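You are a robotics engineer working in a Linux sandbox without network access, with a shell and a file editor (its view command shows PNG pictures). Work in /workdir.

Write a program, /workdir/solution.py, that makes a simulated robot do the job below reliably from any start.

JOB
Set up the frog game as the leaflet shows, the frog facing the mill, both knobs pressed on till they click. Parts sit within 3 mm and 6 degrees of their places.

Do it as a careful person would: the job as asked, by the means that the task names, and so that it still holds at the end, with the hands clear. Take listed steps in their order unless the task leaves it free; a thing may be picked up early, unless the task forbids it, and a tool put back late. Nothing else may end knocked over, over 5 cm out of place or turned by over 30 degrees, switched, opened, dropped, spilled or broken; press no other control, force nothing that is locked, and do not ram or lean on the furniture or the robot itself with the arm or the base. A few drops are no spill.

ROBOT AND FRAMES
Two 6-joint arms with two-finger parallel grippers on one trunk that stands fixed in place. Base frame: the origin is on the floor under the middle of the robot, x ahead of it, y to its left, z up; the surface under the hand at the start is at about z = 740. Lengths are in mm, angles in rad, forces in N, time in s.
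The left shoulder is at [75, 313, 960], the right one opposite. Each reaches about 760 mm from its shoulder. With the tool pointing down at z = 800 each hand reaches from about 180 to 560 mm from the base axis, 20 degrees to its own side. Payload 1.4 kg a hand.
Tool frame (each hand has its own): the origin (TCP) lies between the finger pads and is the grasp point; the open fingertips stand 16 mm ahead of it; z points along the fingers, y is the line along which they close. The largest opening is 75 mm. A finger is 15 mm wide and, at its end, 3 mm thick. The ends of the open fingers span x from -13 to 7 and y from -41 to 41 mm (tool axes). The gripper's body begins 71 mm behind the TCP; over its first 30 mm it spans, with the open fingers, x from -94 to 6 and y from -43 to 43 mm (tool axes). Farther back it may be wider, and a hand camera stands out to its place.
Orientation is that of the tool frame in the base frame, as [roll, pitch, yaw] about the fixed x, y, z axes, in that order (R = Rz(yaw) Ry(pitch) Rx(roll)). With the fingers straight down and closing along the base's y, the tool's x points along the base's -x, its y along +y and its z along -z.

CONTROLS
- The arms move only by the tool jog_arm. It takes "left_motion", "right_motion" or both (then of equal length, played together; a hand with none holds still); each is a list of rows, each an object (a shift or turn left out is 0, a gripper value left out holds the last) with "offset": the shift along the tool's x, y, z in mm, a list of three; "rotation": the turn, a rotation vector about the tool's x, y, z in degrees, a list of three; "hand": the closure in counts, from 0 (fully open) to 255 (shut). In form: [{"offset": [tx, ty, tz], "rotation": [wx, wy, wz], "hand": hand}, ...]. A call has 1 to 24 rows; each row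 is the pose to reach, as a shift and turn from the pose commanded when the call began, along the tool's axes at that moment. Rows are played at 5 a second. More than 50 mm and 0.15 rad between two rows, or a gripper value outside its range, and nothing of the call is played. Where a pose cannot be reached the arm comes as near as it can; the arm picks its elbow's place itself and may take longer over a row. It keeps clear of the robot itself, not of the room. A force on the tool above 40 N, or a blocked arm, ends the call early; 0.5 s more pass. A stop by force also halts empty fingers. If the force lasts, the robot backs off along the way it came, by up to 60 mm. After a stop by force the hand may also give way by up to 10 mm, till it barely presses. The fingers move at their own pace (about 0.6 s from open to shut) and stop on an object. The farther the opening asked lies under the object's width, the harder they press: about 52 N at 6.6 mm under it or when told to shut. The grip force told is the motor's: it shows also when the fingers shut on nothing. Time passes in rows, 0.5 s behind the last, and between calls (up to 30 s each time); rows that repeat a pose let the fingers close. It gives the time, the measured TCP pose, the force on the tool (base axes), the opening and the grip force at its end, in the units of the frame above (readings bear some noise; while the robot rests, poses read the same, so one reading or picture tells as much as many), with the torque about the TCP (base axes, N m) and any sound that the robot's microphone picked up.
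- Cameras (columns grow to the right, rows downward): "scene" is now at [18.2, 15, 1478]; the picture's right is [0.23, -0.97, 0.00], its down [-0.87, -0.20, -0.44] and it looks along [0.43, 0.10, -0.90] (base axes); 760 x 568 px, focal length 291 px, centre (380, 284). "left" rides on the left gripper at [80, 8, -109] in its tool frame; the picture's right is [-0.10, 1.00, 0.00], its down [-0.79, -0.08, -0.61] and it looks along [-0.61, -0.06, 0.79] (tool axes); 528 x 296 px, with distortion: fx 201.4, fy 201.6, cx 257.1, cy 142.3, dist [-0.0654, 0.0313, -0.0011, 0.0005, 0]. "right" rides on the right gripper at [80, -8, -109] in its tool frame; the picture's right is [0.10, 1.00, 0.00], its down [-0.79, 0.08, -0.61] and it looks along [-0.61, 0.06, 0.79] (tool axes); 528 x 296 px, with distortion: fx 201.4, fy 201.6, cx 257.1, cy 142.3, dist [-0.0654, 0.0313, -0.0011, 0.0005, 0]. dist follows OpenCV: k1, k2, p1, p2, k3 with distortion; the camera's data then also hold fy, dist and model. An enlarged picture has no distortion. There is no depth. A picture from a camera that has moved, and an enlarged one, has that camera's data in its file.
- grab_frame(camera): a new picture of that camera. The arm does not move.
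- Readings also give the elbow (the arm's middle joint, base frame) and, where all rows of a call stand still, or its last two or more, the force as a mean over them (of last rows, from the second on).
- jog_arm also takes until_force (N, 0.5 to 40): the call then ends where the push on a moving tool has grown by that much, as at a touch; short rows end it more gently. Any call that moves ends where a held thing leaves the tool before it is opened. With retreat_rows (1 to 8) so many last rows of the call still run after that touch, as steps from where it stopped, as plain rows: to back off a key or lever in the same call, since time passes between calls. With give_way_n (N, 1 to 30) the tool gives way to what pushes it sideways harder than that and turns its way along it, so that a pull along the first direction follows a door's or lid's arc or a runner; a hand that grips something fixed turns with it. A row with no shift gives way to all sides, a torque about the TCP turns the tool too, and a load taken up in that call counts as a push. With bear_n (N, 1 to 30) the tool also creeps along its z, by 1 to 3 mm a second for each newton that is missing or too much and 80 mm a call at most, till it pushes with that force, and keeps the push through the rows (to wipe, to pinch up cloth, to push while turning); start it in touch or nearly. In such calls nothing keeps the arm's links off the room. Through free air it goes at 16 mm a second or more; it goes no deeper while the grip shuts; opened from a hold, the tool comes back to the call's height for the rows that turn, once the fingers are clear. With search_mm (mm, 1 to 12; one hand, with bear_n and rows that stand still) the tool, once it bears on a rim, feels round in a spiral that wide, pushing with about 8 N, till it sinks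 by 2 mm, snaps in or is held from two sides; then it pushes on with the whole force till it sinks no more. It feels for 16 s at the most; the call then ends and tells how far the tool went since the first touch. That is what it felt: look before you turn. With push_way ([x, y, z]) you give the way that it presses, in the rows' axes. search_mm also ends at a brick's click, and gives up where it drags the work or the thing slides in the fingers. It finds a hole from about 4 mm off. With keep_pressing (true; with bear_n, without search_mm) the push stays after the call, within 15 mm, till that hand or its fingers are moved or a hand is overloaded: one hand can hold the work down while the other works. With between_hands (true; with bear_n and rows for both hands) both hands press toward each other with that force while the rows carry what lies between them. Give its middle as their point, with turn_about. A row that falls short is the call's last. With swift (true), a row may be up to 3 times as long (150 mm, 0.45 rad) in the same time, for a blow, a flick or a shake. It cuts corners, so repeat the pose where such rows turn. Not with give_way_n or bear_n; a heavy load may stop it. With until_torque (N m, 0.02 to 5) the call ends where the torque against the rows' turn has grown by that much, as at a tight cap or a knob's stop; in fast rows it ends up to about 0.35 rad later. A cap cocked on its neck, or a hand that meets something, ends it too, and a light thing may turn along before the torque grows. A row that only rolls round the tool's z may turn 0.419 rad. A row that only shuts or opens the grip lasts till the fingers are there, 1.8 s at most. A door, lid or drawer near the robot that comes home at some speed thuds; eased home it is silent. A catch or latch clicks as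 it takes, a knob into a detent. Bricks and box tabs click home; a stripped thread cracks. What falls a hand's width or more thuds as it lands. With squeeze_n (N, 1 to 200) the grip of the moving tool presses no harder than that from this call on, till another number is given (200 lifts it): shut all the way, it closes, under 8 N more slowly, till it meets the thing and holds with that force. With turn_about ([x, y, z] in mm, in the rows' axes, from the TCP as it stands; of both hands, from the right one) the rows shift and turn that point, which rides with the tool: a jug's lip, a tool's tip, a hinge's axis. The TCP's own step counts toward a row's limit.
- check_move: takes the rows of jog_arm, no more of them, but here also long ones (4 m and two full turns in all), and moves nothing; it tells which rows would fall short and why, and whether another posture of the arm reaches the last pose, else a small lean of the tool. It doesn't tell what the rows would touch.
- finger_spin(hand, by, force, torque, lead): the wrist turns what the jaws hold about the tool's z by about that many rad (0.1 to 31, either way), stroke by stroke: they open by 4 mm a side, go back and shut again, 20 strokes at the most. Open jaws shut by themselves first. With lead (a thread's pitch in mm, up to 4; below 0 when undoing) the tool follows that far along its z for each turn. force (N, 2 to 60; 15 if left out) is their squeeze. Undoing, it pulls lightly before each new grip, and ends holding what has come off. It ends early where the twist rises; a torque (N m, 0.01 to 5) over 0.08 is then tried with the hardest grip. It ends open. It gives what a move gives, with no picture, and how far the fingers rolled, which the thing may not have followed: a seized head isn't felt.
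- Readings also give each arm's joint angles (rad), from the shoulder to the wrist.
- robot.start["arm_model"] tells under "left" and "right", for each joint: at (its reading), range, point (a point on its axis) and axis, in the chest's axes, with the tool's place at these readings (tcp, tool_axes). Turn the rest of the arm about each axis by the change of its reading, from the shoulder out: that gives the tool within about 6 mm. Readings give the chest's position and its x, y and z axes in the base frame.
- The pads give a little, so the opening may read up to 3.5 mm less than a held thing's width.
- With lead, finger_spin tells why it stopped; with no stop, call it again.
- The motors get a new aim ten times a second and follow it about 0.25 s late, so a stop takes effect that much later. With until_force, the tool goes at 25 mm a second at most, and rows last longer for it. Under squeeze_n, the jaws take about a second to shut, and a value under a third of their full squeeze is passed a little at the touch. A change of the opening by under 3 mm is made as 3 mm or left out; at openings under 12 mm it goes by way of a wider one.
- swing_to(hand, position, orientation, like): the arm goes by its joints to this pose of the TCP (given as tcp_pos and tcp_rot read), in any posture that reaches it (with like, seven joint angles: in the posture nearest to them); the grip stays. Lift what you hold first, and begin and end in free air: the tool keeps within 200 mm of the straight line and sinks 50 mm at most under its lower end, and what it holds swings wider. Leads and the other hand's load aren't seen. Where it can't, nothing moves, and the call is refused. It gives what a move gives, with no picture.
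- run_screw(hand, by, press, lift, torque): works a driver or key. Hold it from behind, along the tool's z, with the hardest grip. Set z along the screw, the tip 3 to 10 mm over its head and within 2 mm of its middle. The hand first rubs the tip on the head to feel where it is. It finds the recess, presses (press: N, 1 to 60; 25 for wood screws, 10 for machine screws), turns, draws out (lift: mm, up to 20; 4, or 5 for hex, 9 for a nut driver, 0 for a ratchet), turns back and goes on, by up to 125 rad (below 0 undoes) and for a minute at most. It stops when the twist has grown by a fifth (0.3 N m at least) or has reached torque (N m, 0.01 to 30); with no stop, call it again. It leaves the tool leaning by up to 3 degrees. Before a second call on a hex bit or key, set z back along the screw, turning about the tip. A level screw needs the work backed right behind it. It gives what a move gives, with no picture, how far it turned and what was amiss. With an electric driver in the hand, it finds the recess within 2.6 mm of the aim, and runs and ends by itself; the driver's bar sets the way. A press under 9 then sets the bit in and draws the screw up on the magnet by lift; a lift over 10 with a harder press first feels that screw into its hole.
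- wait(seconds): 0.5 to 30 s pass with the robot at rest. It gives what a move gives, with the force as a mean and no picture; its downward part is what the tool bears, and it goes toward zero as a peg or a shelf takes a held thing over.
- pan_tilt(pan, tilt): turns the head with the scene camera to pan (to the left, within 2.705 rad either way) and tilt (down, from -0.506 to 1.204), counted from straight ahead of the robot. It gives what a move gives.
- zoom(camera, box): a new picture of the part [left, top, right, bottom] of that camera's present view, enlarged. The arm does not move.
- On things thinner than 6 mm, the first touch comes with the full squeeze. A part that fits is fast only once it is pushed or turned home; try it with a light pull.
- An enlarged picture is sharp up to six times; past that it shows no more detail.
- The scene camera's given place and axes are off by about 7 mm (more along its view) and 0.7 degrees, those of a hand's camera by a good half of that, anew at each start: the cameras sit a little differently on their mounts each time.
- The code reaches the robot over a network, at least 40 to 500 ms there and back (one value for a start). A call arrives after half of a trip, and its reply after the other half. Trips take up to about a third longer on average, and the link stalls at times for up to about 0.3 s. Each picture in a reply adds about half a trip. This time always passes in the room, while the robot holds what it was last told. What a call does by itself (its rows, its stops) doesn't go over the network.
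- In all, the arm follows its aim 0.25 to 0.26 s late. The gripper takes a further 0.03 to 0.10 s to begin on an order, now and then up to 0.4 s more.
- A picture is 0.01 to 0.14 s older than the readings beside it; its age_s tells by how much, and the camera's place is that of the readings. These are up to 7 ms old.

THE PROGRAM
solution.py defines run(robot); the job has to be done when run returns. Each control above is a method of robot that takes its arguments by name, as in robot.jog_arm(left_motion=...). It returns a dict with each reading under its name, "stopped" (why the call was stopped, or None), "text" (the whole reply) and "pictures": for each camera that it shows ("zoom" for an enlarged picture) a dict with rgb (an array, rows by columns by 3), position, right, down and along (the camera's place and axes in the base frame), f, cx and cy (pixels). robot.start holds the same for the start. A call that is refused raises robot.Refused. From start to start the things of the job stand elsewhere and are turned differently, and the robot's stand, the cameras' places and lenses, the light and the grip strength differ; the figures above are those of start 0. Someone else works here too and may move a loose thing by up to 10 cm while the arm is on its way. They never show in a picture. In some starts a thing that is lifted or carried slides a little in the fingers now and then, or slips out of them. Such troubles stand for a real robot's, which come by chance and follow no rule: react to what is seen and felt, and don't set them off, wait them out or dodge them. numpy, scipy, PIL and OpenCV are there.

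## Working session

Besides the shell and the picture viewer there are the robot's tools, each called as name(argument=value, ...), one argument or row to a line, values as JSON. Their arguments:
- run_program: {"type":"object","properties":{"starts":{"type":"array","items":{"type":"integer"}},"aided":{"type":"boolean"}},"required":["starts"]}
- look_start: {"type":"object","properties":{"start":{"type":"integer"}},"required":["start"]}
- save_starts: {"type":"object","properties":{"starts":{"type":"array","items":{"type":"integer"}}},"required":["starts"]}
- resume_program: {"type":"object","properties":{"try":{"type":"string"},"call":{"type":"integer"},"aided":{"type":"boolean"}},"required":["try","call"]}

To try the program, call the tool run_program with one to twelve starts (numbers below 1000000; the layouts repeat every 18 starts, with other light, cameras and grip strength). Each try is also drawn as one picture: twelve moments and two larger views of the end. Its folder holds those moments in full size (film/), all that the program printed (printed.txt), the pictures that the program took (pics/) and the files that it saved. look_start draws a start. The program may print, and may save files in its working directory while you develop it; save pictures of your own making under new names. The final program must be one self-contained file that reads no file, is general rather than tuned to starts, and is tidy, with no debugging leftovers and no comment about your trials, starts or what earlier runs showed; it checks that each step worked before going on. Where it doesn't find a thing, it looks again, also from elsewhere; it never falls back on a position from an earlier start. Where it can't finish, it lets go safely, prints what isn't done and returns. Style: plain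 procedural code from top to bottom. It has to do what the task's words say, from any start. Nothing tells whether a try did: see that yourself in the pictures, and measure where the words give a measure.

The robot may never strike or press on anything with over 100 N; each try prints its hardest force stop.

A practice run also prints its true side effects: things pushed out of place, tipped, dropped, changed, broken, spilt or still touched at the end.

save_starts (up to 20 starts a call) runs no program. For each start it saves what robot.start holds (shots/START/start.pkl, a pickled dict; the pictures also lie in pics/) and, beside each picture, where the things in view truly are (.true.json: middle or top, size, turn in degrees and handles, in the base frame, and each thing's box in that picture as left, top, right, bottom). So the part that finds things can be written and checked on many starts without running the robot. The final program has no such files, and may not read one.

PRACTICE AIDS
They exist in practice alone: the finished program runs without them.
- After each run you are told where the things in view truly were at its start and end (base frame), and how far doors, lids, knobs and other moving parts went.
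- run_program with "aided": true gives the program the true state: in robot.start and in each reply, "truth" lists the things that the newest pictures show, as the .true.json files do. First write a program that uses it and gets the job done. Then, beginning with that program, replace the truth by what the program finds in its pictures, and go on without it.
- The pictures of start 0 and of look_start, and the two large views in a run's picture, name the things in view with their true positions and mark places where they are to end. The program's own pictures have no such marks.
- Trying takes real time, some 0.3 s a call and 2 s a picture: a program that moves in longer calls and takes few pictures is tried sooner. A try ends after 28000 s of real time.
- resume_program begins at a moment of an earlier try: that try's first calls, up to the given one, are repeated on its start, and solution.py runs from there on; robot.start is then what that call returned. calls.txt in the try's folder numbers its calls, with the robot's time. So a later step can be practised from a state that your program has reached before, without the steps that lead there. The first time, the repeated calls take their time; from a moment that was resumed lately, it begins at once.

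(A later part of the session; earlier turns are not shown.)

```bash
cd /workdir; cat src/z_run.py; cat src/b_parts.py
```

```text
# ---------------------------------------------------------------- the job

TRIES_FOR_A_STEP, SEARCHES, MOST_SETBACKS = 16, 2, 40
BELOW = {"wheel": ("mill",), "back panel": ("tall post",), "side panel": ("tall post", "short post"),
         "knob": ("tall post", "back panel", "side panel")}


def spots_to_leave(part):
    """Lists of poses in which a held part may be left, the best list first."""
    if "panel" in part["name"]:
        yield rack_poses(part)
    spots, kind = free_spots(part), part["kind"]
    for rests in (kind["rests"][:1], tipped_rests(kind), kind["rests"][1:]):
        yield table_poses(kind, spots, rests)
    for height in (0, 8, 20):
        yield table_poses(kind, spots, [shifted(grounded(kind, part[key]), height * Z) for key in ("pose", "rested")])


def put_down(hand):
    """Leaves the held part in the rack or on a free spot of the table, upright if the hold allows."""
    part = ARMS[hand]["part"]
    lift = np.clip(TABLE + (135 if "panel" in part["name"] else 70) - corners_of(part)[:, 2].min(), 20, 100)
    move(hand, [shifted(tool_at(hand), lift * Z)], 6)
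    end = next(filter(None, (landing(hand, frames, 30) for frames in spots_to_leave(part) if frames)), None)
    if not end:
        raise Setback("there is no place to put the %s down" % part["name"])
    set_down(hand, end, False)


def lower_in_place(hand):
    """The last way to get rid of the held part: lowers it onto whatever is below."""
    arm = ARMS[hand]
    part, opening = arm["part"], min(WIDEST, arm["width"] + 15)
    points = np.vstack([apply(part["pose"], part["kind"]["points"]), apply(tool_at(hand), hand_points(hand, opening))])
    depth = next(depth for depth in range(0, 1000, 2) if clearance(points - (depth + 2) * Z, obstacles(part)) < 1
                 or reach(hand, shifted(tool_at(hand), -(depth + 2) * Z))[1] < 2)
    move(hand, [shifted(tool_at(hand), -depth * Z)], 6)
    let_go(hand, {"opening": opening, "exit": 60 * Z})
    part["pose"] = None


def recover():
    """After a setback: puts down what a hand holds, and takes both hands out of the way."""
    hands = sorted(SIDES, key=lambda hand: (bool(ARMS[hand]["part"]), bool(ARMS[hand]["leaving"])))
    for get_rid in (put_down, put_down, put_down, lower_in_place, lower_in_place):
        for hand in hands:
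            arm = ARMS[hand]
            try:
                if arm["part"] and holds_something(hand):
                    get_rid(hand)
                elif arm["part"]:
                    arm["part"]["pose"] = None
                    arm.update(part=None, leaving={"opening": 10, "exit": 50 * Z})
                if arm["leaving"]:
                    back_off(hand)
                park(hand)
            except Exception as setback:
                log("SETBACK in recovery", setback, "" if isinstance(setback, Setback) else traceback.format_exc()[-600:])
                print("While clearing the hands:", setback)


def can_follow(name, place):
    """Whether all that a part in this place rests on is there: the parts below it, on its own side of the board."""
    return not any(other in BELOW.get(name, ()) and spot[1, 3] * place[1, 3] >= 0 for other, spot in open_places())


def place_in_line(name):
    """Sorts the parts as the leaflet does, with all posts as one step; a part that is hemmed in has to wait for the others."""
    put_off = min((part["put off"] for part in loose_parts(name)), default=1)
    return max(put_off, 2), list(KINDS).index(name.replace("short", "tall")), put_off


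def next_step(tries):
    """The next thing to do, as a name, a function and its arguments; None if there is nothing more that can be done."""
    steps = [("survey", survey, ())] * ("board" not in WORLD)
    steps += [("learn " + hand, learn_arm, (hand,)) for hand, arm in ARMS.items() if len(arm["sightings"]) < 4]
    if not steps:
        look_over()
        places = sorted((entry for entry in open_places() if can_follow(*entry)), key=lambda entry: place_in_line(entry[0]))
        to_fill = [("%s at %s" % (name, place[:2, 3]), work_on, (name, place)) for name, place in places if loose_parts(name)]
        to_fill = [step for step in to_fill if tries.get(step[0], 0) < TRIES_FOR_A_STEP]
        lost = "search for %s" % [part["name"] for part in missing_parts()]
        if places and not loose_parts(places[0][0]):
            lost += " with %d places open" % len(open_places())
        if missing_parts() and tries.get(lost, 0) < SEARCHES:
            steps += [(lost, search, ())]
        if to_fill:
            steps += [("pull", fetch_board, ())] * bool(WORLD["board"][0, 3] > WORK_X + 25) + to_fill
        elif not board_is_home():
            steps += [("push", push_board, ())]
    return steps[0] if steps and tries.get(steps[0][0], 0) < TRIES_FOR_A_STEP else None


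def set_up_game():
    tries, setbacks = {}, 0
    while setbacks < MOST_SETBACKS and not any(arm["part"] for arm in ARMS.values()):
        try:
            step = next_step(tries)
            if not step:
                return
            name, work, arguments = step
            tries[name] = tries.get(name, 0) + 1
            log("STEP", name, tries[name])
            work(*arguments)
        except Exception as setback:
            log("SETBACK", setback, "" if isinstance(setback, Setback) else traceback.format_exc()[-600:])
            print("Setback:", setback)
            setbacks += 1
            recover()
        checkpoint()


def main(robot):
    get_ready(robot)
    set_up_game()
    undone = ["a %s is not in its place" % name for name, _ in open_places()]
    undone += ["a knob has not clicked" for part in PARTS if part["name"] == "knob" and part["place"] is not None and not part["clicked"]]
    undone += ["the board is not back where it lay"] * ("board" in WORLD and not board_is_home())
    print("Not done: " + "; ".join(undone) if undone else "The frog game is set up.")

# ---------------------------------------------------------------- the game's parts

TABLE = 740.0
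BOARD_HEIGHT = 34.0
BOARD_HALF = (122.0, 162.0)
POST_X, POST_Y, FROG_X, MILL_X, HOLE_X, HOLE_Y = 102.0, 142.0, 44.0, -58.0, -40.0, 86.0
TALL, SHORT, POST_DEPTH, KNOB_HEIGHT = 98.0, 58.0, 16.0, 29.0
SLOTS, SLOT_FLOOR = (-50.0, 0.0, 50.0), 5.0  # of the rack that the panels stand in


def board_shape():
    """The board, its origin in the middle of its top, x toward its back. Its edges are the rims of that top."""
    shape = solid([box((-BOARD_HALF[0], BOARD_HALF[0]), (-BOARD_HALF[1], BOARD_HALF[1]), (-BOARD_HEIGHT, 0))], 6)
    square = np.array([(1, 1), (-1, 1), (-1, -1), (1, -1)])
    angles = np.arange(24) * np.pi / 12
    rims = [(square * BOARD_HALF)[::-1], square * (26.7, 22.7) + (FROG_X, 0), square * (22.7, 32.7) + (MILL_X, 0)]
    rims += [square * 12.6 + corner * (POST_X, POST_Y) for corner in square]
    rims += [square * (9.7, 6.7) + (HOLE_X, y + leg) for y in (-HOLE_Y, HOLE_Y) for leg in (-26, 26)]
    rims += [np.c_[np.cos(angles), np.sin(angles)] * radius + (x, y)
             for x, radius in ((45, 19.2), (HOLE_X, 17.2)) for y in (-HOLE_Y, HOLE_Y)]
    edges = []
    for rim in rims:
        for a, b in zip(rim, np.roll(rim, -1, axis=0)):
            length, along = np.linalg.norm(b - a), unit(b - a)
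            count = max(1, int(length / (6 if length > 100 else 2.5)))
            edges += [np.r_[a + (b - a) * (n + 0.5) / count, 0, along, 0, Z, -along[1], along[0], 0] for n in range(count)]
    shape.update(edges=np.array(edges), colour="pale", holes={"pieces": [prism(rim, 2, [0]) for rim in rims[1:]]})
    return shape


def resting_poses(shapes, twins, weight_at):
    """The poses in which a part can rest on the level z = 0, the upright one first."""
    hull = ConvexHull(np.vstack([shape["corners"] for shape in shapes]))
    rests = [pose((0, 0, -hull.min_bound[2]))]
    for plane in face_planes(hull):
        if not any(rest[2, :3] @ twin[:3, :3] @ plane[:3] < -0.95 for rest in rests for twin in twins):
            rest = pose((0, 0, -plane[3]), rotation_onto(plane[:3], -Z))
            corners, weight = apply(rest, hull.points), apply(rest, weight_at)
            stand = ConvexHull(corners[corners[:, 2] < 0.5, :2], qhull_options="QJ").equations
            if (stand[:, :2] @ weight[:2] + stand[:, 2]).max() < -0.1 * weight[2]:
                rests.append(rest)
    return rests


def grounded(kind, frame):
    """A part's pose shifted so that it touches the level z = 0, its origin over that of the level."""
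    return shifted(frame, -np.r_[frame[:2, 3], apply(frame, kind["hull"]["corners"])[:, 2].min()])


def stances_of(kind, rests):
    """These poses of a part, turned to all headings that look different."""
    stances = []
    for rest in rests:
        turned = np.array([pose(rotation=rot_z(angle)) @ rest for angle in np.radians(np.arange(-180, 180, 15))])
        alike = np.abs(turned[:, None, None] @ np.array(kind["twins"]) - turned[:, None]).max(axis=(3, 4)).min(axis=2) < 0.01
        stances += list(turned[~np.tril(alike, -1).any(axis=1)])
    return stances


@functools.cache
def stances(name, manner):
    """The poses in which a part may be met: "upright", "lying", or "leaning" on something at any tilt that leaves it low."""
    kind = KINDS[name]
    rests = [shifted(kind["rests"][0], SLOT_FLOOR * Z * ("panel" in name))] if manner == "upright" else kind["rests"][1:]
    if manner == "leaning":
        rests, heights, angles = [], np.linspace(-0.995, 0.995, 160), 2.39996 * np.arange(160)
        for up in np.c_[np.sqrt(1 - heights ** 2) * np.cos(angles), np.sqrt(1 - heights ** 2) * np.sin(angles), heights]:
            rest = grounded(kind, pose(rotation=rotation_onto(up, Z)))
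            if apply(rest, kind["hull"]["middle"])[2] < 65 and all(old[2, :3] @ twin[:3, :3] @ up < 0.98 for old in rests for twin in kind["twins"]):
                rests.append(rest)
    return stances_of(kind, rests)


def kind_of(shapes, places, grips, turns=1, foot=None, hull=None, twins=None, ups=()):
    """A kind of part.

    places: where its origin belongs, in the board's frame. grips: (point, closing line, width, dislike).
    turns or twins: the turns that leave it unchanged. foot: half the size of all that goes into the board,
    and the size of one leg of it. ups: directions that point up in further poses in which it rests.
    """
    twins = twins or [pose(rotation=rot_z(2 * np.pi * k / turns)) for k in range(turns)]
    hull = hull or shapes[0]
    rests = resting_poses(shapes, twins, hull["skin"][:, :3].mean(axis=0))
    for tilt in (pose(rotation=rotation_onto(up, Z)) for up in ups):
        rests.append(shifted(tilt, -min(apply(tilt, shape["corners"])[:, 2].min() for shape in shapes) * Z))
    return {"shapes": shapes, "hull": hull, "colour": shapes[0]["colour"], "twins": twins, "foot": foot, "rests": rests,
            "places": [pose(place) for place in places], "grips": grips, "points": np.vstack([hull["edges"][:, :3], hull["skin"][:, :3]])}


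def frog_kind():
    ring = lathe([(3.7, 0)], sides=8)
    hip, knee, ankle = ring + (-10.3, 14.3, 32), ring + (-15.4, 17.9, 21), ring + (-17.5, 16.9, 11)
    trunk = [ellipsoid((2.8, 0, 27.4), (24.7, 19.8, 16.7), 0.37, 16), ellipsoid((-11.9, 0, 53), (14.7, 18.9, 6.5), 0.54, 16),
             ellipsoid((-17.7, 0, 35.4), (17.6, 19.2, 4.7), 0.06, 16)]
    pairs = [ellipsoid((-8.2, 11.1, 58.5), (5.5, 5.5, 5.5), sides=10), ellipsoid((13.7, 16.5, 18.5), (13.2, 6.4, 9.2), sides=12),
             ellipsoid((-20.9, 16.2, 12.7), (5.9, 5.6, 2.7), sides=10), np.vstack([hip, knee]), np.vstack([knee, ankle])]
    base = box((-26, 26), (-22, 22), (0, 11))
    shapes = [solid(trunk + [piece for pair in pairs for piece in mirrored(pair)], 2, "green", True), solid([base], 1.5),
              solid([ellipsoid((-15.9, 0, 43.6), (11, 15.4, 8.3), sides=12)], 2, "red", True)]
    outline = [(26, 11), (26, 34), (-6, 65), (-25, 62), (-35, 35), (-26, 11)]
    grips = [((0, 0, 31), Y, 39, 0), ((-8, 0, 38), Y, 39, 0.6), ((-12, 0, 50), Y, 38, 3), ((0, 0, 6), X, 52, 5),
             ((12, 0, 6), Y, 44, 4), ((-12, 0, 6), Y, 44, 4), ((-4.5, 0, 34), X, 61, 6), ((-7, 0, 32), Z, 64, 7)]
    return kind_of(shapes, [(FROG_X, 0, -9)], grips, foot=((26, 22), (52, 44)), hull=solid([base, prism(outline, 1, (-20, 20))], 3),
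                   ups=[(x, side * y, z) for x, y, z in ((-0.62, 0.3, -0.72), (-0.78, 0.19, -0.6)) for side in (1, -1)])


def mill_kind():
    stem = prism([(-10.9, 12), (10.9, 12), (9.5, 31), (-9.5, 31)], 1, (24, 30))
    prong = prism([(3.7, 31), (9.5, 31), (8.4, 46), (6.1, 46), (3.7, 41.6)], 1, (24, 30))
    pieces = [box((-22, 22), (-32, 32), (0, 12))] + mirrored(stem) + [p for half in mirrored(prong, 0) for p in mirrored(half)]
    shapes = [solid(pieces, 1.5, "red"), solid([box((-15, 15), (-21, 21), (12, 12.2))], 1.5)]
    grips = [((0, 0, 28), Y, 60, 0), ((0, 0, 36), Y, 60, 0.4), ((0, 27, 30), Y, 6, 1.5), ((0, 27, 32), X, 19, 2.5),
             ((0, 0, 13), X, 44, 2)]
    return kind_of(shapes, [(MILL_X, 0, -9)], grips, 2, ((22, 32), (44, 64)))


def wheel_kind():
    plates = [box((-17.2, 17.2), (-21, 21), (-1.7, 1.7)) @ rot_y(angle) for angle in (np.pi / 4, -np.pi / 4)]
    axle = lathe([(2.5, -33), (2.5, 33)], 1, 12)
    twins = [pose(rotation=rot_z(flip) @ rot_y(k * np.pi / 2)) for flip in (0, np.pi) for k in range(4)]
    grips = [((0, 0, 6), X, 27, 0), ((0, 0, 8), Y, 42, 3)]
    return kind_of([solid(plates, 1.5, "yellow"), solid([axle], 1.5, "dark", True)], [(MILL_X, 0, 24.5)], grips, twins=twins,
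                   hull=solid([box((-13.4, 13.4), (-21, 21), (-13.4, 13.4)), axle], 2))


def bridge_kind():
    angles = np.linspace(0, np.pi, 17)
    arch = [prism([(r * np.cos(a), 22 + r * np.sin(a)) for r in (20, 32) for a in ends], 0, (-9, 9))
            for ends in zip(angles, angles[1:])]
    grips = [((0, 0, 47), X, 18, 0), ((0, 15, 43), X, 18, 0.4), ((0, 0, 24), Y, 64, 2), ((0, 26, 21), Y, 12, 3),
             ((0, 0, 31), Y, 64, 5), ((0, 0, 48), Z, 12, 4), ((0, 18.4, 40.4), unit(Y + Z), 12, 4)]
    return kind_of([solid(arch + mirrored(box((-9, 9), (20, 32), (0, 22))), 2, "blue")],
                   [(HOLE_X, y, -9) for y in (HOLE_Y, -HOLE_Y)], grips, 2, ((9, 32), (18, 12)))


def post_kind(height, x):
    bar = np.vstack([box((3.5, 12), (3.5, 12), (0, height - 2.2)), box((4.9, 12), (4.9, 12), [height])])
    core = box((-6.1, 6.1), (-6.1, 6.1), (0, height))
    pegs = [lathe([(4, height), (4, height + 9.5), (3.2, height + 11)], sides=16)] if x > 0 else []
    shapes = [solid([core] + [p for half in mirrored(bar, 0) for p in mirrored(half)], 2, "brown")]
    shapes += [solid([peg], 1, "pale", True) for peg in pegs]
    grips = [((0, 0, z), Y, 24, abs(z - 42) / 60) for z in np.arange(height - 8, 29, -12.0)] + [((0, 0, height / 4), Y, 24, 2)]
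    grips += [((0, 0, height / 2), Z, height, 4)] * (x < 0)
    return kind_of(shapes, [(x, y, -POST_DEPTH) for y in (-POST_Y, POST_Y)], grips, 4, ((12, 12), (24, 24)),
                   solid([box((-12, 12), (-12, 12), (0, height))] + pegs, 3))


def back_panel_kind():
    top = [(y, 94 - 16 * (y / 135) ** 2) for y in np.linspace(-135, 135, 13)]
    grips = [((0, y, z), X, 6, (y / 70) ** 2 + (75 - z) / 30) for y in (-105, -80, -55, -30, 0, 30, 55, 80, 105) for z in (72, 58)]
    return kind_of([solid([prism([(-135, 0), (135, 0)] + top, 0, (-3, 3))], 3, "green")], [(POST_X, 0, 0)], grips)


def side_panel_kind():
    outline = [(-95, 0), (95, 0), (95, 78), (77, 78), (-95, 38)]
    grips = [((x, 0, 46 + 0.23 * x), Y, 6, ((x - 10) / 60) ** 2) for x in (-60, -40, -20, 0, 20, 40)]
    grips += [((x, y, 30 + 0.116 * x), Z - 0.116 * X, 60 + 0.23 * x, 6) for x in (-70, -45, -20) for y in (-3.7, 3.7)]
    return kind_of([solid([prism(outline, 1, (-3, 3))], 3, "green")], [(0, y, 0) for y in (-POST_Y, POST_Y)], grips)


def knob_kind():
    pieces = [lathe([(12, 0), (12, 12)]), lathe([(12, 12), (13.5, 18.7), (9.3, 26.5), (5, 28.5), (1, 29)])]
    grips = [((0, 0, 18), Y, 27, 0), ((0, 0, 24), Y, 27, 2), ((0, 0, 14.5), Z, 29, 4), ((0, 0, 5), Y, 24, 5)]
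    return kind_of([solid(pieces, 1.5, "red", True)], [(POST_X, y, TALL - POST_DEPTH) for y in (POST_Y, -POST_Y)], grips, 24,
                   hull=solid([lathe([(12, 0), (13.6, 19), (8, 29)], sides=12)], 3))


BOARD = board_shape()
RACK = solid([box((x - 12, x + 12), ends, (0, 27)) for x in (-60, 60) for ends in ((-78, -54), (-46, -4), (4, 46), (54, 78))]
             + [box((-48, 48), (y - 6, y + 6), (0, SLOT_FLOOR)) for y in (-68, 68)], 4)
KINDS = {"frog": frog_kind(), "mill": mill_kind(), "wheel": wheel_kind(), "bridge": bridge_kind(),
         "tall post": post_kind(TALL, POST_X), "short post": post_kind(SHORT, -POST_X),
         "back panel": back_panel_kind(), "side panel": side_panel_kind(), "knob": knob_kind()}
```

```bash
cd /workdir; cat dev/resume.txt; cat dev/build.sh; sh dev/build.sh; wc -l solution.py; grep -n "CHAOS" solution.py | head
```

```text
886.4 /workdir/runs/024_start8/state_522.pkl 1
462.2 /workdir/runs/024_start5/state_323.pkl 2
763.2 /workdir/runs/024_start12/state_438.pkl 0
cd /workdir; cat src/[a-z]_*.py > solution.py; python -c "import ast;ast.parse(open('solution.py').read())"; wc -l solution.py
2699 solution.py
2699 solution.py
```

run_program(
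  starts=[60,61,62,63,64,65,66,67,68,69,70,71],
)

```text
start 60: the program ran to its end; ended at 1252 s after 838 calls; force stops 0; side effects: none; picture: runs/030_start60/film.png
truly, at the start (base frame, mm): tall post middle [550.0, 440.0, 794.0], turned -119.0 degrees; short post middle [542.0, 391.0, 769.0], turned -110.0 degrees; tall post middle [483.0, 351.0, 794.0], turned -60.0 degrees; short post middle [482.0, 413.0, 769.0], turned -84.0 degrees; back panel middle [540.0, 310.0, 792.0], turned 0.0 degrees; side panel middle [540.0, 260.0, 784.0], turned 0.0 degrees; side panel middle [540.0, 210.0, 784.0], turned 0.0 degrees; cast frog middle [697.0, -275.0, 773.0], turned -82.0 degrees; mill frame middle [495.0, -282.0, 763.0], turned -118.0 degrees; paddle wheel middle [330.0, -224.0, 753.0], turned -105.0 degrees; bridge middle [689.0, -408.0, 767.0], turned -83.0 degrees; bridge middle [499.0, -398.0, 767.0], turned -79.0 degrees; post knob middle [573.0, -324.0, 754.0], turned -109.0 degrees; post knob middle [311.0, -369.0, 754.0], turned -50.0 degrees
truly, at the end (base frame, mm): tall post middle [653.0, 127.0, 812.0], turned 180.0 degrees; short post middle [448.0, 127.0, 787.0], turned -180.0 degrees; tall post middle [653.0, -157.0, 812.0], turned -90.0 degrees; short post middle [449.0, -157.0, 787.0], turned -180.0 degrees; back panel middle [652.0, -14.0, 821.0], turned -90.0 degrees; side panel middle [551.0, 127.0, 813.0], turned 0.0 degrees; side panel middle [551.0, -157.0, 813.0], turned 0.0 degrees; cast frog middle [590.0, -15.0, 798.0], turned -90.0 degrees; mill frame middle [492.0, -15.0, 788.0], turned -90.0 degrees; paddle wheel middle [492.0, -16.0, 799.0], turned -90.0 degrees; bridge middle [511.0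, -101.0, 792.0], turned -90.0 degrees; bridge middle [511.0, 71.0, 792.0], turned 90.0 degrees; post knob middle [653.0, 127.0, 871.0], turned -25.0 degrees; post knob middle [653.0, -157.0, 871.0], turned 6.0 degrees
The frog game is set up.

start 61: the program ran to its end; ended at 1234 s after 913 calls; force stops 1, the hardest at 45 N; side effects: none; picture: runs/030_start61/film.png
truly, at the start (base frame, mm): tall post middle [575.0, 448.0, 794.0], turned -112.0 degrees; short post middle [362.0, 332.0, 769.0], turned -85.0 degrees; tall post middle [542.0, 367.0, 794.0], turned -107.0 degrees; short post middle [418.0, 430.0, 769.0], turned -94.0 degrees; back panel middle [540.0, 310.0, 792.0], turned 0.0 degrees; side panel middle [540.0, 260.0, 784.0], turned 0.0 degrees; side panel middle [540.0, 210.0, 784.0], turned 0.0 degrees; cast frog middle [613.0, -287.0, 773.0], turned -73.0 degrees; mill frame middle [478.0, -280.0, 763.0], turned -95.0 degrees; paddle wheel middle [361.0, -227.0, 753.0], turned -69.0 degrees; bridge middle [736.0, -356.0, 767.0], turned -111.0 degrees; bridge middle [580.0, -399.0, 767.0], turned -98.0 degrees; post knob middle [411.0, -304.0, 754.0], turned -63.0 degrees; post knob middle [488.0, -353.0, 754.0], turned -81.0 degrees
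truly, at the end (base frame, mm): tall post middle [648.0, 130.0, 812.0], turned -89.0 degrees; short post middle [447.0, -156.0, 787.0], turned -179.0 degrees; tall post middle [651.0, -155.0, 812.0], turned -179.0 degrees; short post middle [444.0, 128.0, 787.0], turned -179.0 degrees; back panel middle [649.0, -13.0, 821.0], turned -89.0 degrees; side panel middle [547.0, 129.0, 813.0], turned 1.0 degrees; side panel middle [550.0, -156.0, 813.0], turned 1.0 degrees; cast frog middle [587.0, -13.0, 798.0], turned -89.0 degrees; mill frame middle [489.0, -14.0, 788.0], turned -90.0 degrees; paddle wheel middle [489.0, -13.0, 799.0], turned 90.0 degrees; bridge middle [508.0, -100.0, 792.0], turned -89.0 degrees; bridge middle [507.0, 72.0, 792.0], turned -89.0 degrees; post knob middle [648.0, 130.0, 871.0], turned 11.0 degrees; post knob middle [651.0, -155.0, 871.0], turned -53.0 degrees
The frog game is set up.

start 62: the program ran to its end; ended at 1019 s after 832 calls; force stops 0; side effects: none; picture: runs/030_start62/film.png
truly, at the start (base frame, mm): tall post middle [727.0, 298.0, 794.0], turned -62.0 degrees; short post middle [451.0, 344.0, 769.0], turned -74.0 degrees; tall post middle [662.0, 369.0, 794.0], turned -57.0 degrees; short post middle [325.0, 377.0, 769.0], turned -53.0 degrees; back panel middle [540.0, 310.0, 792.0], turned 0.0 degrees; side panel middle [540.0, 260.0, 784.0], turned 0.0 degrees; side panel middle [540.0, 210.0, 784.0], turned 0.0 degrees; cast frog middle [670.0, -276.0, 773.0], turned -103.0 degrees; mill frame middle [580.0, -290.0, 763.0], turned -113.0 degrees; paddle wheel middle [412.0, -228.0, 753.0], turned -88.0 degrees; bridge middle [673.0, -400.0, 767.0], turned -90.0 degrees; bridge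 middle [587.0, -377.0, 767.0], turned -58.0 degrees; post knob middle [512.0, -301.0, 754.0], turned -99.0 degrees; post knob middle [440.0, -460.0, 754.0], turned -91.0 degrees
truly, at the end (base frame, mm): tall post middle [652.0, -158.0, 812.0], turned -180.0 degrees; short post middle [448.0, -157.0, 787.0], turned -90.0 degrees; tall post middle [653.0, 126.0, 812.0], turned -90.0 degrees; short post middle [448.0, 126.0, 787.0], turned 180.0 degrees; back panel middle [652.0, -17.0, 821.0], turned -90.0 degrees; side panel middle [551.0, 126.0, 813.0], turned 0.0 degrees; side panel middle [551.0, -157.0, 813.0], turned 0.0 degrees; cast frog middle [589.0, -16.0, 798.0], turned -90.0 degrees; mill frame middle [492.0, -16.0, 788.0], turned -90.0 degrees; paddle wheel middle [491.0, -17.0, 799.0], turned -90.0 degrees; bridge middle [510.0, -102.0, 792.0], turned -90.0 degrees; bridge middle [510.0, 70.0, 792.0], turned 90.0 degrees; post knob middle [653.0, 126.0, 871.0], turned -52.0 degrees; post knob middle [652.0, -158.0, 871.0], turned -39.0 degrees
The frog game is set up.

start 63: the program ran to its end; ended at 1074 s after 827 calls; force stops 0; side effects: none; picture: runs/030_start63/film.png
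truly, at the start (base frame, mm): tall post middle [608.0, 370.0, 794.0], turned -116.0 degrees; short post middle [461.0, 368.0, 769.0], turned -102.0 degrees; tall post middle [637.0, 435.0, 794.0], turned -95.0 degrees; short post middle [320.0, 318.0, 769.0], turned -101.0 degrees; back panel middle [540.0, 310.0, 792.0], turned 0.0 degrees; side panel middle [540.0, 260.0, 784.0], turned 0.0 degrees; side panel middle [540.0, 210.0, 784.0], turned 0.0 degrees; cast frog middle [660.0, -245.0, 773.0], turned -98.0 degrees; mill frame middle [550.0, -234.0, 763.0], turned -85.0 degrees; paddle wheel middle [346.0, -187.0, 753.0], turned -62.0 degrees; bridge middle [698.0, -344.0, 767.0], turned -134.0 degrees; bridge middle [543.0, -373.0, 767.0], turned -57.0 degrees; post knob middle [341.0, -335.0, 754.0], turned -100.0 degrees; post knob middle [468.0, -415.0, 754.0], turned -119.0 degrees
truly, at the end (base frame, mm): tall post middle [648.0, -156.0, 812.0], turned -180.0 degrees; short post middle [442.0, 127.0, 787.0], turned 90.0 degrees; tall post middle [647.0, 128.0, 812.0], turned -90.0 degrees; short post middle [444.0, -157.0, 787.0], turned -180.0 degrees; back panel middle [647.0, -15.0, 821.0], turned -90.0 degrees; side panel middle [545.0, 128.0, 813.0], turned 0.0 degrees; side panel middle [547.0, -156.0, 813.0], turned 0.0 degrees; cast frog middle [584.0, -14.0, 798.0], turned -90.0 degrees; mill frame middle [487.0, -15.0, 788.0], turned -90.0 degrees; paddle wheel middle [487.0, -15.0, 799.0], turned 91.0 degrees; bridge middle [506.0, -101.0, 792.0], turned -90.0 degrees; bridge middle [505.0, 71.0, 792.0], turned 91.0 degrees; post knob middle [647.0, 128.0, 871.0], turned 5.0 degrees; post knob middle [648.0, -156.0, 871.0], turned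 -85.0 degrees
The frog game is set up.

start 64: the program ran to its end; ended at 1127 s after 808 calls; force stops 0; side effects: none; picture: runs/030_start64/film.png
truly, at the start (base frame, mm): tall post middle [729.0, 373.0, 794.0], turned -58.0 degrees; short post middle [372.0, 348.0, 769.0], turned -120.0 degrees; tall post middle [629.0, 411.0, 794.0], turned -54.0 degrees; short post middle [473.0, 447.0, 769.0], turned -118.0 degrees; back panel middle [540.0, 310.0, 792.0], turned 0.0 degrees; side panel middle [540.0, 260.0, 784.0], turned 0.0 degrees; side panel middle [540.0, 210.0, 784.0], turned 0.0 degrees; cast frog middle [687.0, -242.0, 773.0], turned -82.0 degrees; mill frame middle [523.0, -235.0, 763.0], turned -118.0 degrees; paddle wheel middle [386.0, -239.0, 753.0], turned -97.0 degrees; bridge middle [620.0, -383.0, 767.0], turned -59.0 degrees; bridge middle [517.0, -360.0, 767.0], turned -117.0 degrees; post knob middle [425.0, -316.0, 754.0], turned -89.0 degrees; post knob middle [357.0, -408.0, 754.0], turned -123.0 degrees
truly, at the end (base frame, mm): tall post middle [652.0, -157.0, 812.0], turned -180.0 degrees; short post middle [448.0, -157.0, 787.0], turned -180.0 degrees; tall post middle [651.0, 127.0, 812.0], turned -90.0 degrees; short post middle [446.0, 126.0, 787.0], turned -180.0 degrees; back panel middle [651.0, -16.0, 821.0], turned -90.0 degrees; side panel middle [549.0, 127.0, 813.0], turned 0.0 degrees; side panel middle [551.0, -157.0, 813.0], turned 0.0 degrees; cast frog middle [588.0, -15.0, 798.0], turned -90.0 degrees; mill frame middle [491.0, -16.0, 788.0], turned -90.0 degrees; paddle wheel middle [491.0, -16.0, 799.0], turned -89.0 degrees; bridge middle [510.0, -101.0, 792.0],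 turned 90.0 degrees; bridge middle [509.0, 70.0, 792.0], turned -89.0 degrees; post knob middle [651.0, 127.0, 871.0], turned -10.0 degrees; post knob middle [652.0, -157.0, 871.0], turned -94.0 degrees
The frog game is set up.

start 65: the program ran to its end; ended at 1501 s after 966 calls; force stops 0; side effects: none; picture: runs/030_start65/film.png
truly, at the start (base frame, mm): tall post middle [700.0, 276.0, 794.0], turned -66.0 degrees; short post middle [432.0, 348.0, 769.0], turned -73.0 degrees; tall post middle [643.0, 344.0, 794.0], turned -89.0 degrees; short post middle [443.0, 452.0, 769.0], turned -107.0 degrees; back panel middle [540.0, 310.0, 792.0], turned 0.0 degrees; side panel middle [540.0, 260.0, 784.0], turned 0.0 degrees; side panel middle [540.0, 210.0, 784.0], turned 0.0 degrees; cast frog middle [633.0, -252.0, 773.0], turned -64.0 degrees; mill frame middle [509.0, -269.0, 763.0], turned -126.0 degrees; paddle wheel middle [390.0, -158.0, 753.0], turned -76.0 degrees; bridge middle [750.0, -291.0, 767.0], turned -128.0 degrees; bridge middle [575.0, -422.0, 767.0], turned -102.0 degrees; post knob middle [314.0, -262.0, 754.0], turned -96.0 degrees; post knob middle [516.0, -405.0, 754.0], turned -77.0 degrees; game board middle [550.0, -15.0, 757.0], turned -90.0 degrees
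truly, at the end (base frame, mm): tall post middle [652.0, -157.0, 812.0], turned -180.0 degrees; short post middle [448.0, -157.0, 787.0], turned -90.0 degrees; tall post middle [652.0, 126.0, 812.0], turned -90.0 degrees; short post middle [448.0, 126.0, 787.0], turned -180.0 degrees; back panel middle [652.0, -15.0, 821.0], turned -90.0 degrees; side panel middle [551.0, 127.0, 813.0], turned 0.0 degrees; side panel middle [551.0, -158.0, 813.0], turned 0.0 degrees; cast frog middle [589.0, -16.0, 798.0], turned -90.0 degrees; mill frame middle [492.0, -16.0, 788.0], turned -90.0 degrees; paddle wheel middle [492.0, -15.0, 799.0], turned -90.0 degrees; bridge middle [510.0, -101.0, 792.0], turned -90.0 degrees; bridge middle [510.0, 70.0, 792.0], turned -90.0 degrees; post knob middle [652.0, 126.0, 871.0], turned -83.0 degrees; post knob middle [652.0, -157.0, 871.0], turned -21.0 degrees
The frog game is set up.

start 66: the program ran to its end; ended at 1536 s after 920 calls; force stops 0; side effects: none; picture: runs/030_start66/film.png
truly, at the start (base frame, mm): tall post middle [628.0, 446.0, 794.0], turned -104.0 degrees; short post middle [420.0, 349.0, 769.0], turned -116.0 degrees; tall post middle [564.0, 380.0, 794.0], turned -89.0 degrees; short post middle [349.0, 270.0, 769.0], turned -53.0 degrees; back panel middle [540.0, 310.0, 792.0], turned 0.0 degrees; side panel middle [540.0, 260.0, 784.0], turned 0.0 degrees; side panel middle [540.0, 210.0, 784.0], turned 0.0 degrees; cast frog middle [765.0, -166.0, 773.0], turned -108.0 degrees; mill frame middle [629.0, -290.0, 763.0], turned -105.0 degrees; paddle wheel middle [428.0, -250.0, 753.0], turned -78.0 degrees; bridge middle [737.0, -260.0, 767.0], turned -118.0 degrees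; bridge middle [508.0, -284.0, 767.0], turned -120.0 degrees; post knob middle [474.0, -363.0, 754.0], turned -67.0 degrees; post knob middle [326.0, -284.0, 754.0], turned -101.0 degrees
truly, at the end (base frame, mm): tall post middle [649.0, 127.0, 812.0], turned -90.0 degrees; short post middle [445.0, 127.0, 787.0], turned -180.0 degrees; tall post middle [650.0, -157.0, 812.0], turned -180.0 degrees; short post middle [445.0, -157.0, 787.0], turned -180.0 degrees; back panel middle [649.0, -15.0, 821.0], turned -90.0 degrees; side panel middle [548.0, 127.0, 813.0], turned 0.0 degrees; side panel middle [548.0, -157.0, 813.0], turned 0.0 degrees; cast frog middle [587.0, -15.0, 798.0], turned -90.0 degrees; mill frame middle [489.0, -15.0, 788.0], turned -90.0 degrees; paddle wheel middle [489.0, -15.0, 799.0], turned 90.0 degrees; bridge middle [507.0, -101.0, 792.0], turned -90.0 degrees; bridge middle [508.0, 70.0, 792.0], turned -90.0 degrees; post knob middle [650.0, -157.0, 871.0], turned -55.0 degrees; post knob middle [649.0, 127.0, 871.0], turned -101.0 degrees
The frog game is set up.

start 67: the program ran to its end; ended at 1141 s after 909 calls; force stops 0; side effects: none; picture: runs/030_start67/film.png
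truly, at the start (base frame, mm): tall post middle [589.0, 450.0, 794.0], turned -92.0 degrees; short post middle [557.0, 374.0, 769.0], turned -61.0 degrees; tall post middle [632.0, 362.0, 794.0], turned -98.0 degrees; short post middle [398.0, 408.0, 769.0], turned -52.0 degrees; back panel middle [540.0, 310.0, 792.0], turned 0.0 degrees; side panel middle [540.0, 260.0, 784.0], turned 0.0 degrees; side panel middle [540.0, 210.0, 784.0], turned 0.0 degrees; cast frog middle [641.0, -268.0, 773.0], turned -58.0 degrees; mill frame middle [489.0, -271.0, 763.0], turned -87.0 degrees; paddle wheel middle [347.0, -155.0, 753.0], turned -69.0 degrees; bridge middle [748.0, -389.0, 767.0], turned -116.0 degrees; bridge middle [546.0, -249.0, 767.0], turned -91.0 degrees; post knob middle [420.0, -256.0, 754.0], turned -76.0 degrees; post knob middle [302.0, -306.0, 754.0], turned -84.0 degrees; game board middle [550.0, -15.0, 757.0], turned -90.0 degrees
truly, at the end (base frame, mm): tall post middle [650.0, 125.0, 812.0], turned -90.0 degrees; short post middle [446.0, 126.0, 787.0], turned 180.0 degrees; tall post middle [649.0, -159.0, 812.0], turned 180.0 degrees; short post middle [445.0, -158.0, 787.0], turned 180.0 degrees; back panel middle [649.0, -17.0, 821.0], turned -90.0 degrees; side panel middle [549.0, 126.0, 813.0], turned 0.0 degrees; side panel middle [548.0, -158.0, 813.0], turned 0.0 degrees; cast frog middle [587.0, -17.0, 798.0], turned -90.0 degrees; mill frame middle [490.0, -17.0, 788.0], turned -91.0 degrees; paddle wheel middle [490.0, -17.0, 799.0], turned -90.0 degrees; bridge middle [508.0, -102.0, 792.0], turned -90.0 degrees; bridge middle [508.0, 69.0, 792.0], turned -90.0 degrees; post knob middle [650.0, 125.0, 871.0], turned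 -14.0 degrees; post knob middle [649.0, -159.0, 871.0], turned -86.0 degrees
The frog game is set up.

start 68: the program ran to its end; ended at 1093 s after 859 calls; force stops 0; side effects: none; picture: runs/030_start68/film.png
truly, at the start (base frame, mm): tall post middle [675.0, 417.0, 794.0], turned -80.0 degrees; short post middle [370.0, 346.0, 769.0], turned -104.0 degrees; tall post middle [610.0, 369.0, 794.0], turned -97.0 degrees; short post middle [548.0, 392.0, 769.0], turned -84.0 degrees; back panel middle [540.0, 310.0, 792.0], turned 0.0 degrees; side panel middle [540.0, 260.0, 784.0], turned 0.0 degrees; side panel middle [540.0, 210.0, 784.0], turned 0.0 degrees; cast frog middle [632.0, -288.0, 773.0], turned -53.0 degrees; mill frame middle [489.0, -239.0, 763.0], turned -69.0 degrees; paddle wheel middle [344.0, -182.0, 753.0], turned -79.0 degrees; bridge middle [655.0, -413.0, 767.0], turned -101.0 degrees; bridge middle [510.0, -411.0, 767.0], turned -82.0 degrees; post knob middle [380.0, -375.0, 754.0], turned -60.0 degrees; post knob middle [332.0, -407.0, 754.0], turned -90.0 degrees
truly, at the end (base frame, mm): tall post middle [653.0, 126.0, 812.0], turned -90.0 degrees; short post middle [447.0, -157.0, 787.0], turned 180.0 degrees; tall post middle [652.0, -159.0, 812.0], turned 180.0 degrees; short post middle [449.0, 127.0, 787.0], turned 180.0 degrees; back panel middle [652.0, -18.0, 821.0], turned -90.0 degrees; side panel middle [552.0, 126.0, 813.0], turned 0.0 degrees; side panel middle [550.0, -158.0, 813.0], turned 0.0 degrees; cast frog middle [590.0, -16.0, 798.0], turned -91.0 degrees; mill frame middle [493.0, -16.0, 788.0], turned -91.0 degrees; paddle wheel middle [492.0, -15.0, 799.0], turned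 -91.0 degrees; bridge middle [510.0, -102.0, 792.0], turned -90.0 degrees; bridge middle [511.0, 70.0, 792.0], turned 90.0 degrees; post knob middle [653.0, 126.0, 871.0], turned 19.0 degrees; post knob middle [652.0, -159.0, 871.0], turned -63.0 degrees
The frog game is set up.

start 69: the program ran to its end; ended at 1005 s after 841 calls; force stops 0; side effects: none; picture: runs/030_start69/film.png
truly, at the start (base frame, mm): tall post middle [615.0, 419.0, 794.0], turned -97.0 degrees; short post middle [416.0, 347.0, 769.0], turned -107.0 degrees; tall post middle [685.0, 266.0, 794.0], turned -57.0 degrees; short post middle [492.0, 365.0, 769.0], turned -63.0 degrees; back panel middle [540.0, 310.0, 792.0], turned 0.0 degrees; side panel middle [540.0, 260.0, 784.0], turned 0.0 degrees; side panel middle [540.0, 210.0, 784.0], turned 0.0 degrees; cast frog middle [639.0, -288.0, 773.0], turned -83.0 degrees; mill frame middle [521.0, -255.0, 763.0], turned -125.0 degrees; paddle wheel middle [363.0, -261.0, 753.0], turned -52.0 degrees; bridge middle [633.0, -381.0, 767.0], turned -89.0 degrees; bridge middle [544.0, -369.0, 767.0], turned -55.0 degrees; post knob middle [362.0, -369.0, 754.0], turned -84.0 degrees; post knob middle [427.0, -350.0, 754.0], turned -79.0 degrees
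truly, at the end (base frame, mm): tall post middle [652.0, 127.0, 812.0], turned -90.0 degrees; short post middle [449.0, -157.0, 787.0], turned 90.0 degrees; tall post middle [653.0, -157.0, 812.0], turned -180.0 degrees; short post middle [448.0, 127.0, 787.0], turned 90.0 degrees; back panel middle [652.0, -14.0, 821.0], turned -90.0 degrees; side panel middle [551.0, 127.0, 813.0], turned 0.0 degrees; side panel middle [551.0, -157.0, 813.0], turned 0.0 degrees; cast frog middle [590.0, -15.0, 798.0], turned -90.0 degrees; mill frame middle [493.0, -16.0, 788.0], turned -90.0 degrees; paddle wheel middle [493.0, -15.0, 799.0], turned 90.0 degrees; bridge middle [511.0, -101.0, 792.0], turned -90.0 degrees; bridge middle [511.0, 71.0, 792.0], turned 90.0 degrees; post knob middle [653.0, -157.0, 871.0], turned -107.0 degrees; post knob middle [652.0, 127.0, 871.0], turned -7.0 degrees
The frog game is set up.

start 70: the program ran to its end; ended at 1228 s after 828 calls; force stops 0; side effects: none; picture: runs/030_start70/film.png
truly, at the start (base frame, mm): tall post middle [636.0, 432.0, 794.0], turned -94.0 degrees; short post middle [360.0, 370.0, 769.0], turned -112.0 degrees; tall post middle [537.0, 401.0, 794.0], turned -77.0 degrees; short post middle [503.0, 462.0, 769.0], turned -108.0 degrees; back panel middle [540.0, 310.0, 792.0], turned 0.0 degrees; side panel middle [540.0, 260.0, 784.0], turned 0.0 degrees; side panel middle [540.0, 210.0, 784.0], turned 0.0 degrees; cast frog middle [630.0, -250.0, 773.0], turned -68.0 degrees; mill frame middle [508.0, -248.0, 763.0], turned -112.0 degrees; paddle wheel middle [417.0, -262.0, 753.0], turned -75.0 degrees; bridge middle [763.0, -292.0, 767.0], turned -90.0 degrees; bridge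 middle [544.0, -360.0, 767.0], turned -73.0 degrees; post knob middle [364.0, -369.0, 754.0], turned -96.0 degrees; post knob middle [546.0, -441.0, 754.0], turned -109.0 degrees
truly, at the end (base frame, mm): tall post middle [651.0, 126.0, 812.0], turned -90.0 degrees; short post middle [446.0, -158.0, 787.0], turned 180.0 degrees; tall post middle [651.0, -158.0, 812.0], turned 180.0 degrees; short post middle [447.0, 126.0, 787.0], turned 180.0 degrees; back panel middle [651.0, -17.0, 821.0], turned -90.0 degrees; side panel middle [549.0, 126.0, 813.0], turned 0.0 degrees; side panel middle [549.0, -158.0, 813.0], turned 0.0 degrees; cast frog middle [588.0, -16.0, 798.0], turned -90.0 degrees; mill frame middle [491.0, -16.0, 788.0], turned -90.0 degrees; paddle wheel middle [491.0, -18.0, 799.0], turned 90.0 degrees; bridge middle [509.0, -102.0, 792.0], turned -90.0 degrees; bridge middle [509.0, 70.0, 792.0], turned 90.0 degrees; post knob middle [651.0, 126.0, 871.0], turned 0.0 degrees; post knob middle [651.0, -158.0, 871.0], turned -82.0 degrees
The frog game is set up.

start 71: the program ran to its end; ended at 1043 s after 796 calls; force stops 0; side effects: none; picture: runs/030_start71/film.png
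truly, at the start (base frame, mm): tall post middle [651.0, 402.0, 794.0], turned -84.0 degrees; short post middle [605.0, 397.0, 769.0], turned -85.0 degrees; tall post middle [692.0, 358.0, 794.0], turned -107.0 degrees; short post middle [293.0, 379.0, 769.0], turned -107.0 degrees; back panel middle [540.0, 310.0, 792.0], turned 0.0 degrees; side panel middle [540.0, 260.0, 784.0], turned 0.0 degrees; side panel middle [540.0, 210.0, 784.0], turned 0.0 degrees; cast frog middle [626.0, -283.0, 773.0], turned -53.0 degrees; mill frame middle [520.0, -286.0, 763.0], turned -89.0 degrees; paddle wheel middle [379.0, -278.0, 753.0], turned -75.0 degrees; bridge middle [642.0, -371.0, 767.0], turned -123.0 degrees; bridge middle [558.0, -402.0, 767.0], turned -81.0 degrees; post knob middle [435.0, -349.0, 754.0], turned -114.0 degrees; post knob middle [504.0, -377.0, 754.0], turned -64.0 degrees
truly, at the end (base frame, mm): tall post middle [653.0, 126.0, 812.0], turned -90.0 degrees; short post middle [448.0, 127.0, 787.0], turned 180.0 degrees; tall post middle [651.0, -158.0, 812.0], turned 180.0 degrees; short post middle [447.0, -157.0, 787.0], turned 90.0 degrees; back panel middle [651.0, -16.0, 821.0], turned -90.0 degrees; side panel middle [551.0, 127.0, 813.0], turned 0.0 degrees; side panel middle [550.0, -157.0, 813.0], turned 0.0 degrees; cast frog middle [589.0, -15.0, 798.0], turned -91.0 degrees; mill frame middle [491.0, -15.0, 788.0], turned -90.0 degrees; paddle wheel middle [491.0, -15.0, 799.0], turned 90.0 degrees; bridge middle [509.0, -101.0, 792.0], turned -90.0 degrees; bridge middle [510.0, 71.0, 792.0], turned 90.0 degrees; post knob middle [653.0, 126.0, 871.0], turned -44.0 degrees; post knob middle [651.0, -158.0, 871.0], turned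 -10.0 degrees
The frog game is set up.
```

```bash
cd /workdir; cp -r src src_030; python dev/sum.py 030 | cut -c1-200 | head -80
```

```text
60: su21 le15 le15 pu54 fr38~ mi42~ wh14~[moved@206] wh52~ br39~ br25~ br39~ TP46~ TP37~ SP38~ SP40~ BP56~ SP65~ SP55~ kn40~ kn37~ pu29 END () 1251.00
61: su20 le15 le15 pu33 fr46~ mi40~ wh60~ br83~ br23~ br37~ TP41~ TP47~ SP38~ SP42~ BP61~ SP66~ SP64~ kn49~ kn42~ pu24[arm stopped: stopped in row 10 (right hand): for@882] pu27 END () 1232.80
62: su22 le15 le15 pu33 fr41~ mi40~ wh41~ br42~ br23~ br43~ TP21~[left arm has no free way@345] TP42~ TP40~ SP46~ SP38~ BP58~ SP57~ SP61~ kn44~ kn41~ pu29 END () 1018.40
63: su21 le15 le15 pu57 fr47~ mi38~ wh45~ br40~ br45~ TP45~ TP41~ SP39~ SP48~ BP59~ SP68~ SP52~ kn41~ kn43~ pu32 END () 1073.50
64: su21 le15 le15 pu34 fr5~[moved@95] fr42~ mi38~ wh49~ br48~ br44~ TP45~ TP39~ SP44~ SP47~ BP58~ SP57~ SP57~ kn45~ kn37~ pu29 END () 1126.60
65: su21 le15 le15 pu54 fr41~ mi57~ wh55~ br48~ br37~ TP43~ TP37~ SP41~ SP38~ BP84~[back panel does not go all way down@581] BP115~ SP58~ SP53~ kn42~ kn44~ pu30 END () 1499.90
66: su21 le15 le15 pu34 fr22~[frog sits askew in hand@103] fr37~ mi23~ mi38~ wh48~ br39~ br41~ TP42~ TP44~ SP39~ SP36~ BP77~[back panel does not go all way down@575] BP71~ SP56~ SP57~ kn43~ kn53~ pu27
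67: su21 le15 le15 pu57 fr40~ mi39~ wh57~ br45~ br24~ br41~ TP40~ TP39~ SP42~ SP41~ BP58~ SP55~ SP71~[side panel does not go all way down@713] SP59~ kn42~ kn39~ pu29 END () 1140.40
68: su20 le15 le15 pu58 fr45~ mi39~ wh45~ br44~ br43~ TP44~ TP40~ SP64~ SP48~ BP59~ SP59~ SP58~ kn54~ kn44~ pu29 END () 1092.30
69: su22 le15 le15 pu37 fr45~ mi36~ wh56~ br47~ br38~ TP44~ TP43~ SP46~ SP40~ BP66~ SP63~ SP62~ kn40~ kn12~[DROP@756] kn45~ pu29 END () 1005.00
70: su20 le15 le15 pu33 fr40~ mi41~ wh47~ br40~ br25~ br45~ TP40~ TP43~ SP39~ SP41~ BP64~ SP75~ SP58~ kn41~ kn40~ pu28 END () 1227.30
71: su21 le15 le15 pu37 fr40~ mi40~ wh54~ br38~ br48~ TP44~ TP45~ SP38~ SP43~ BP59~ SP66~ SP51~ kn41~ kn39~ pu26 END () 1042.10
```

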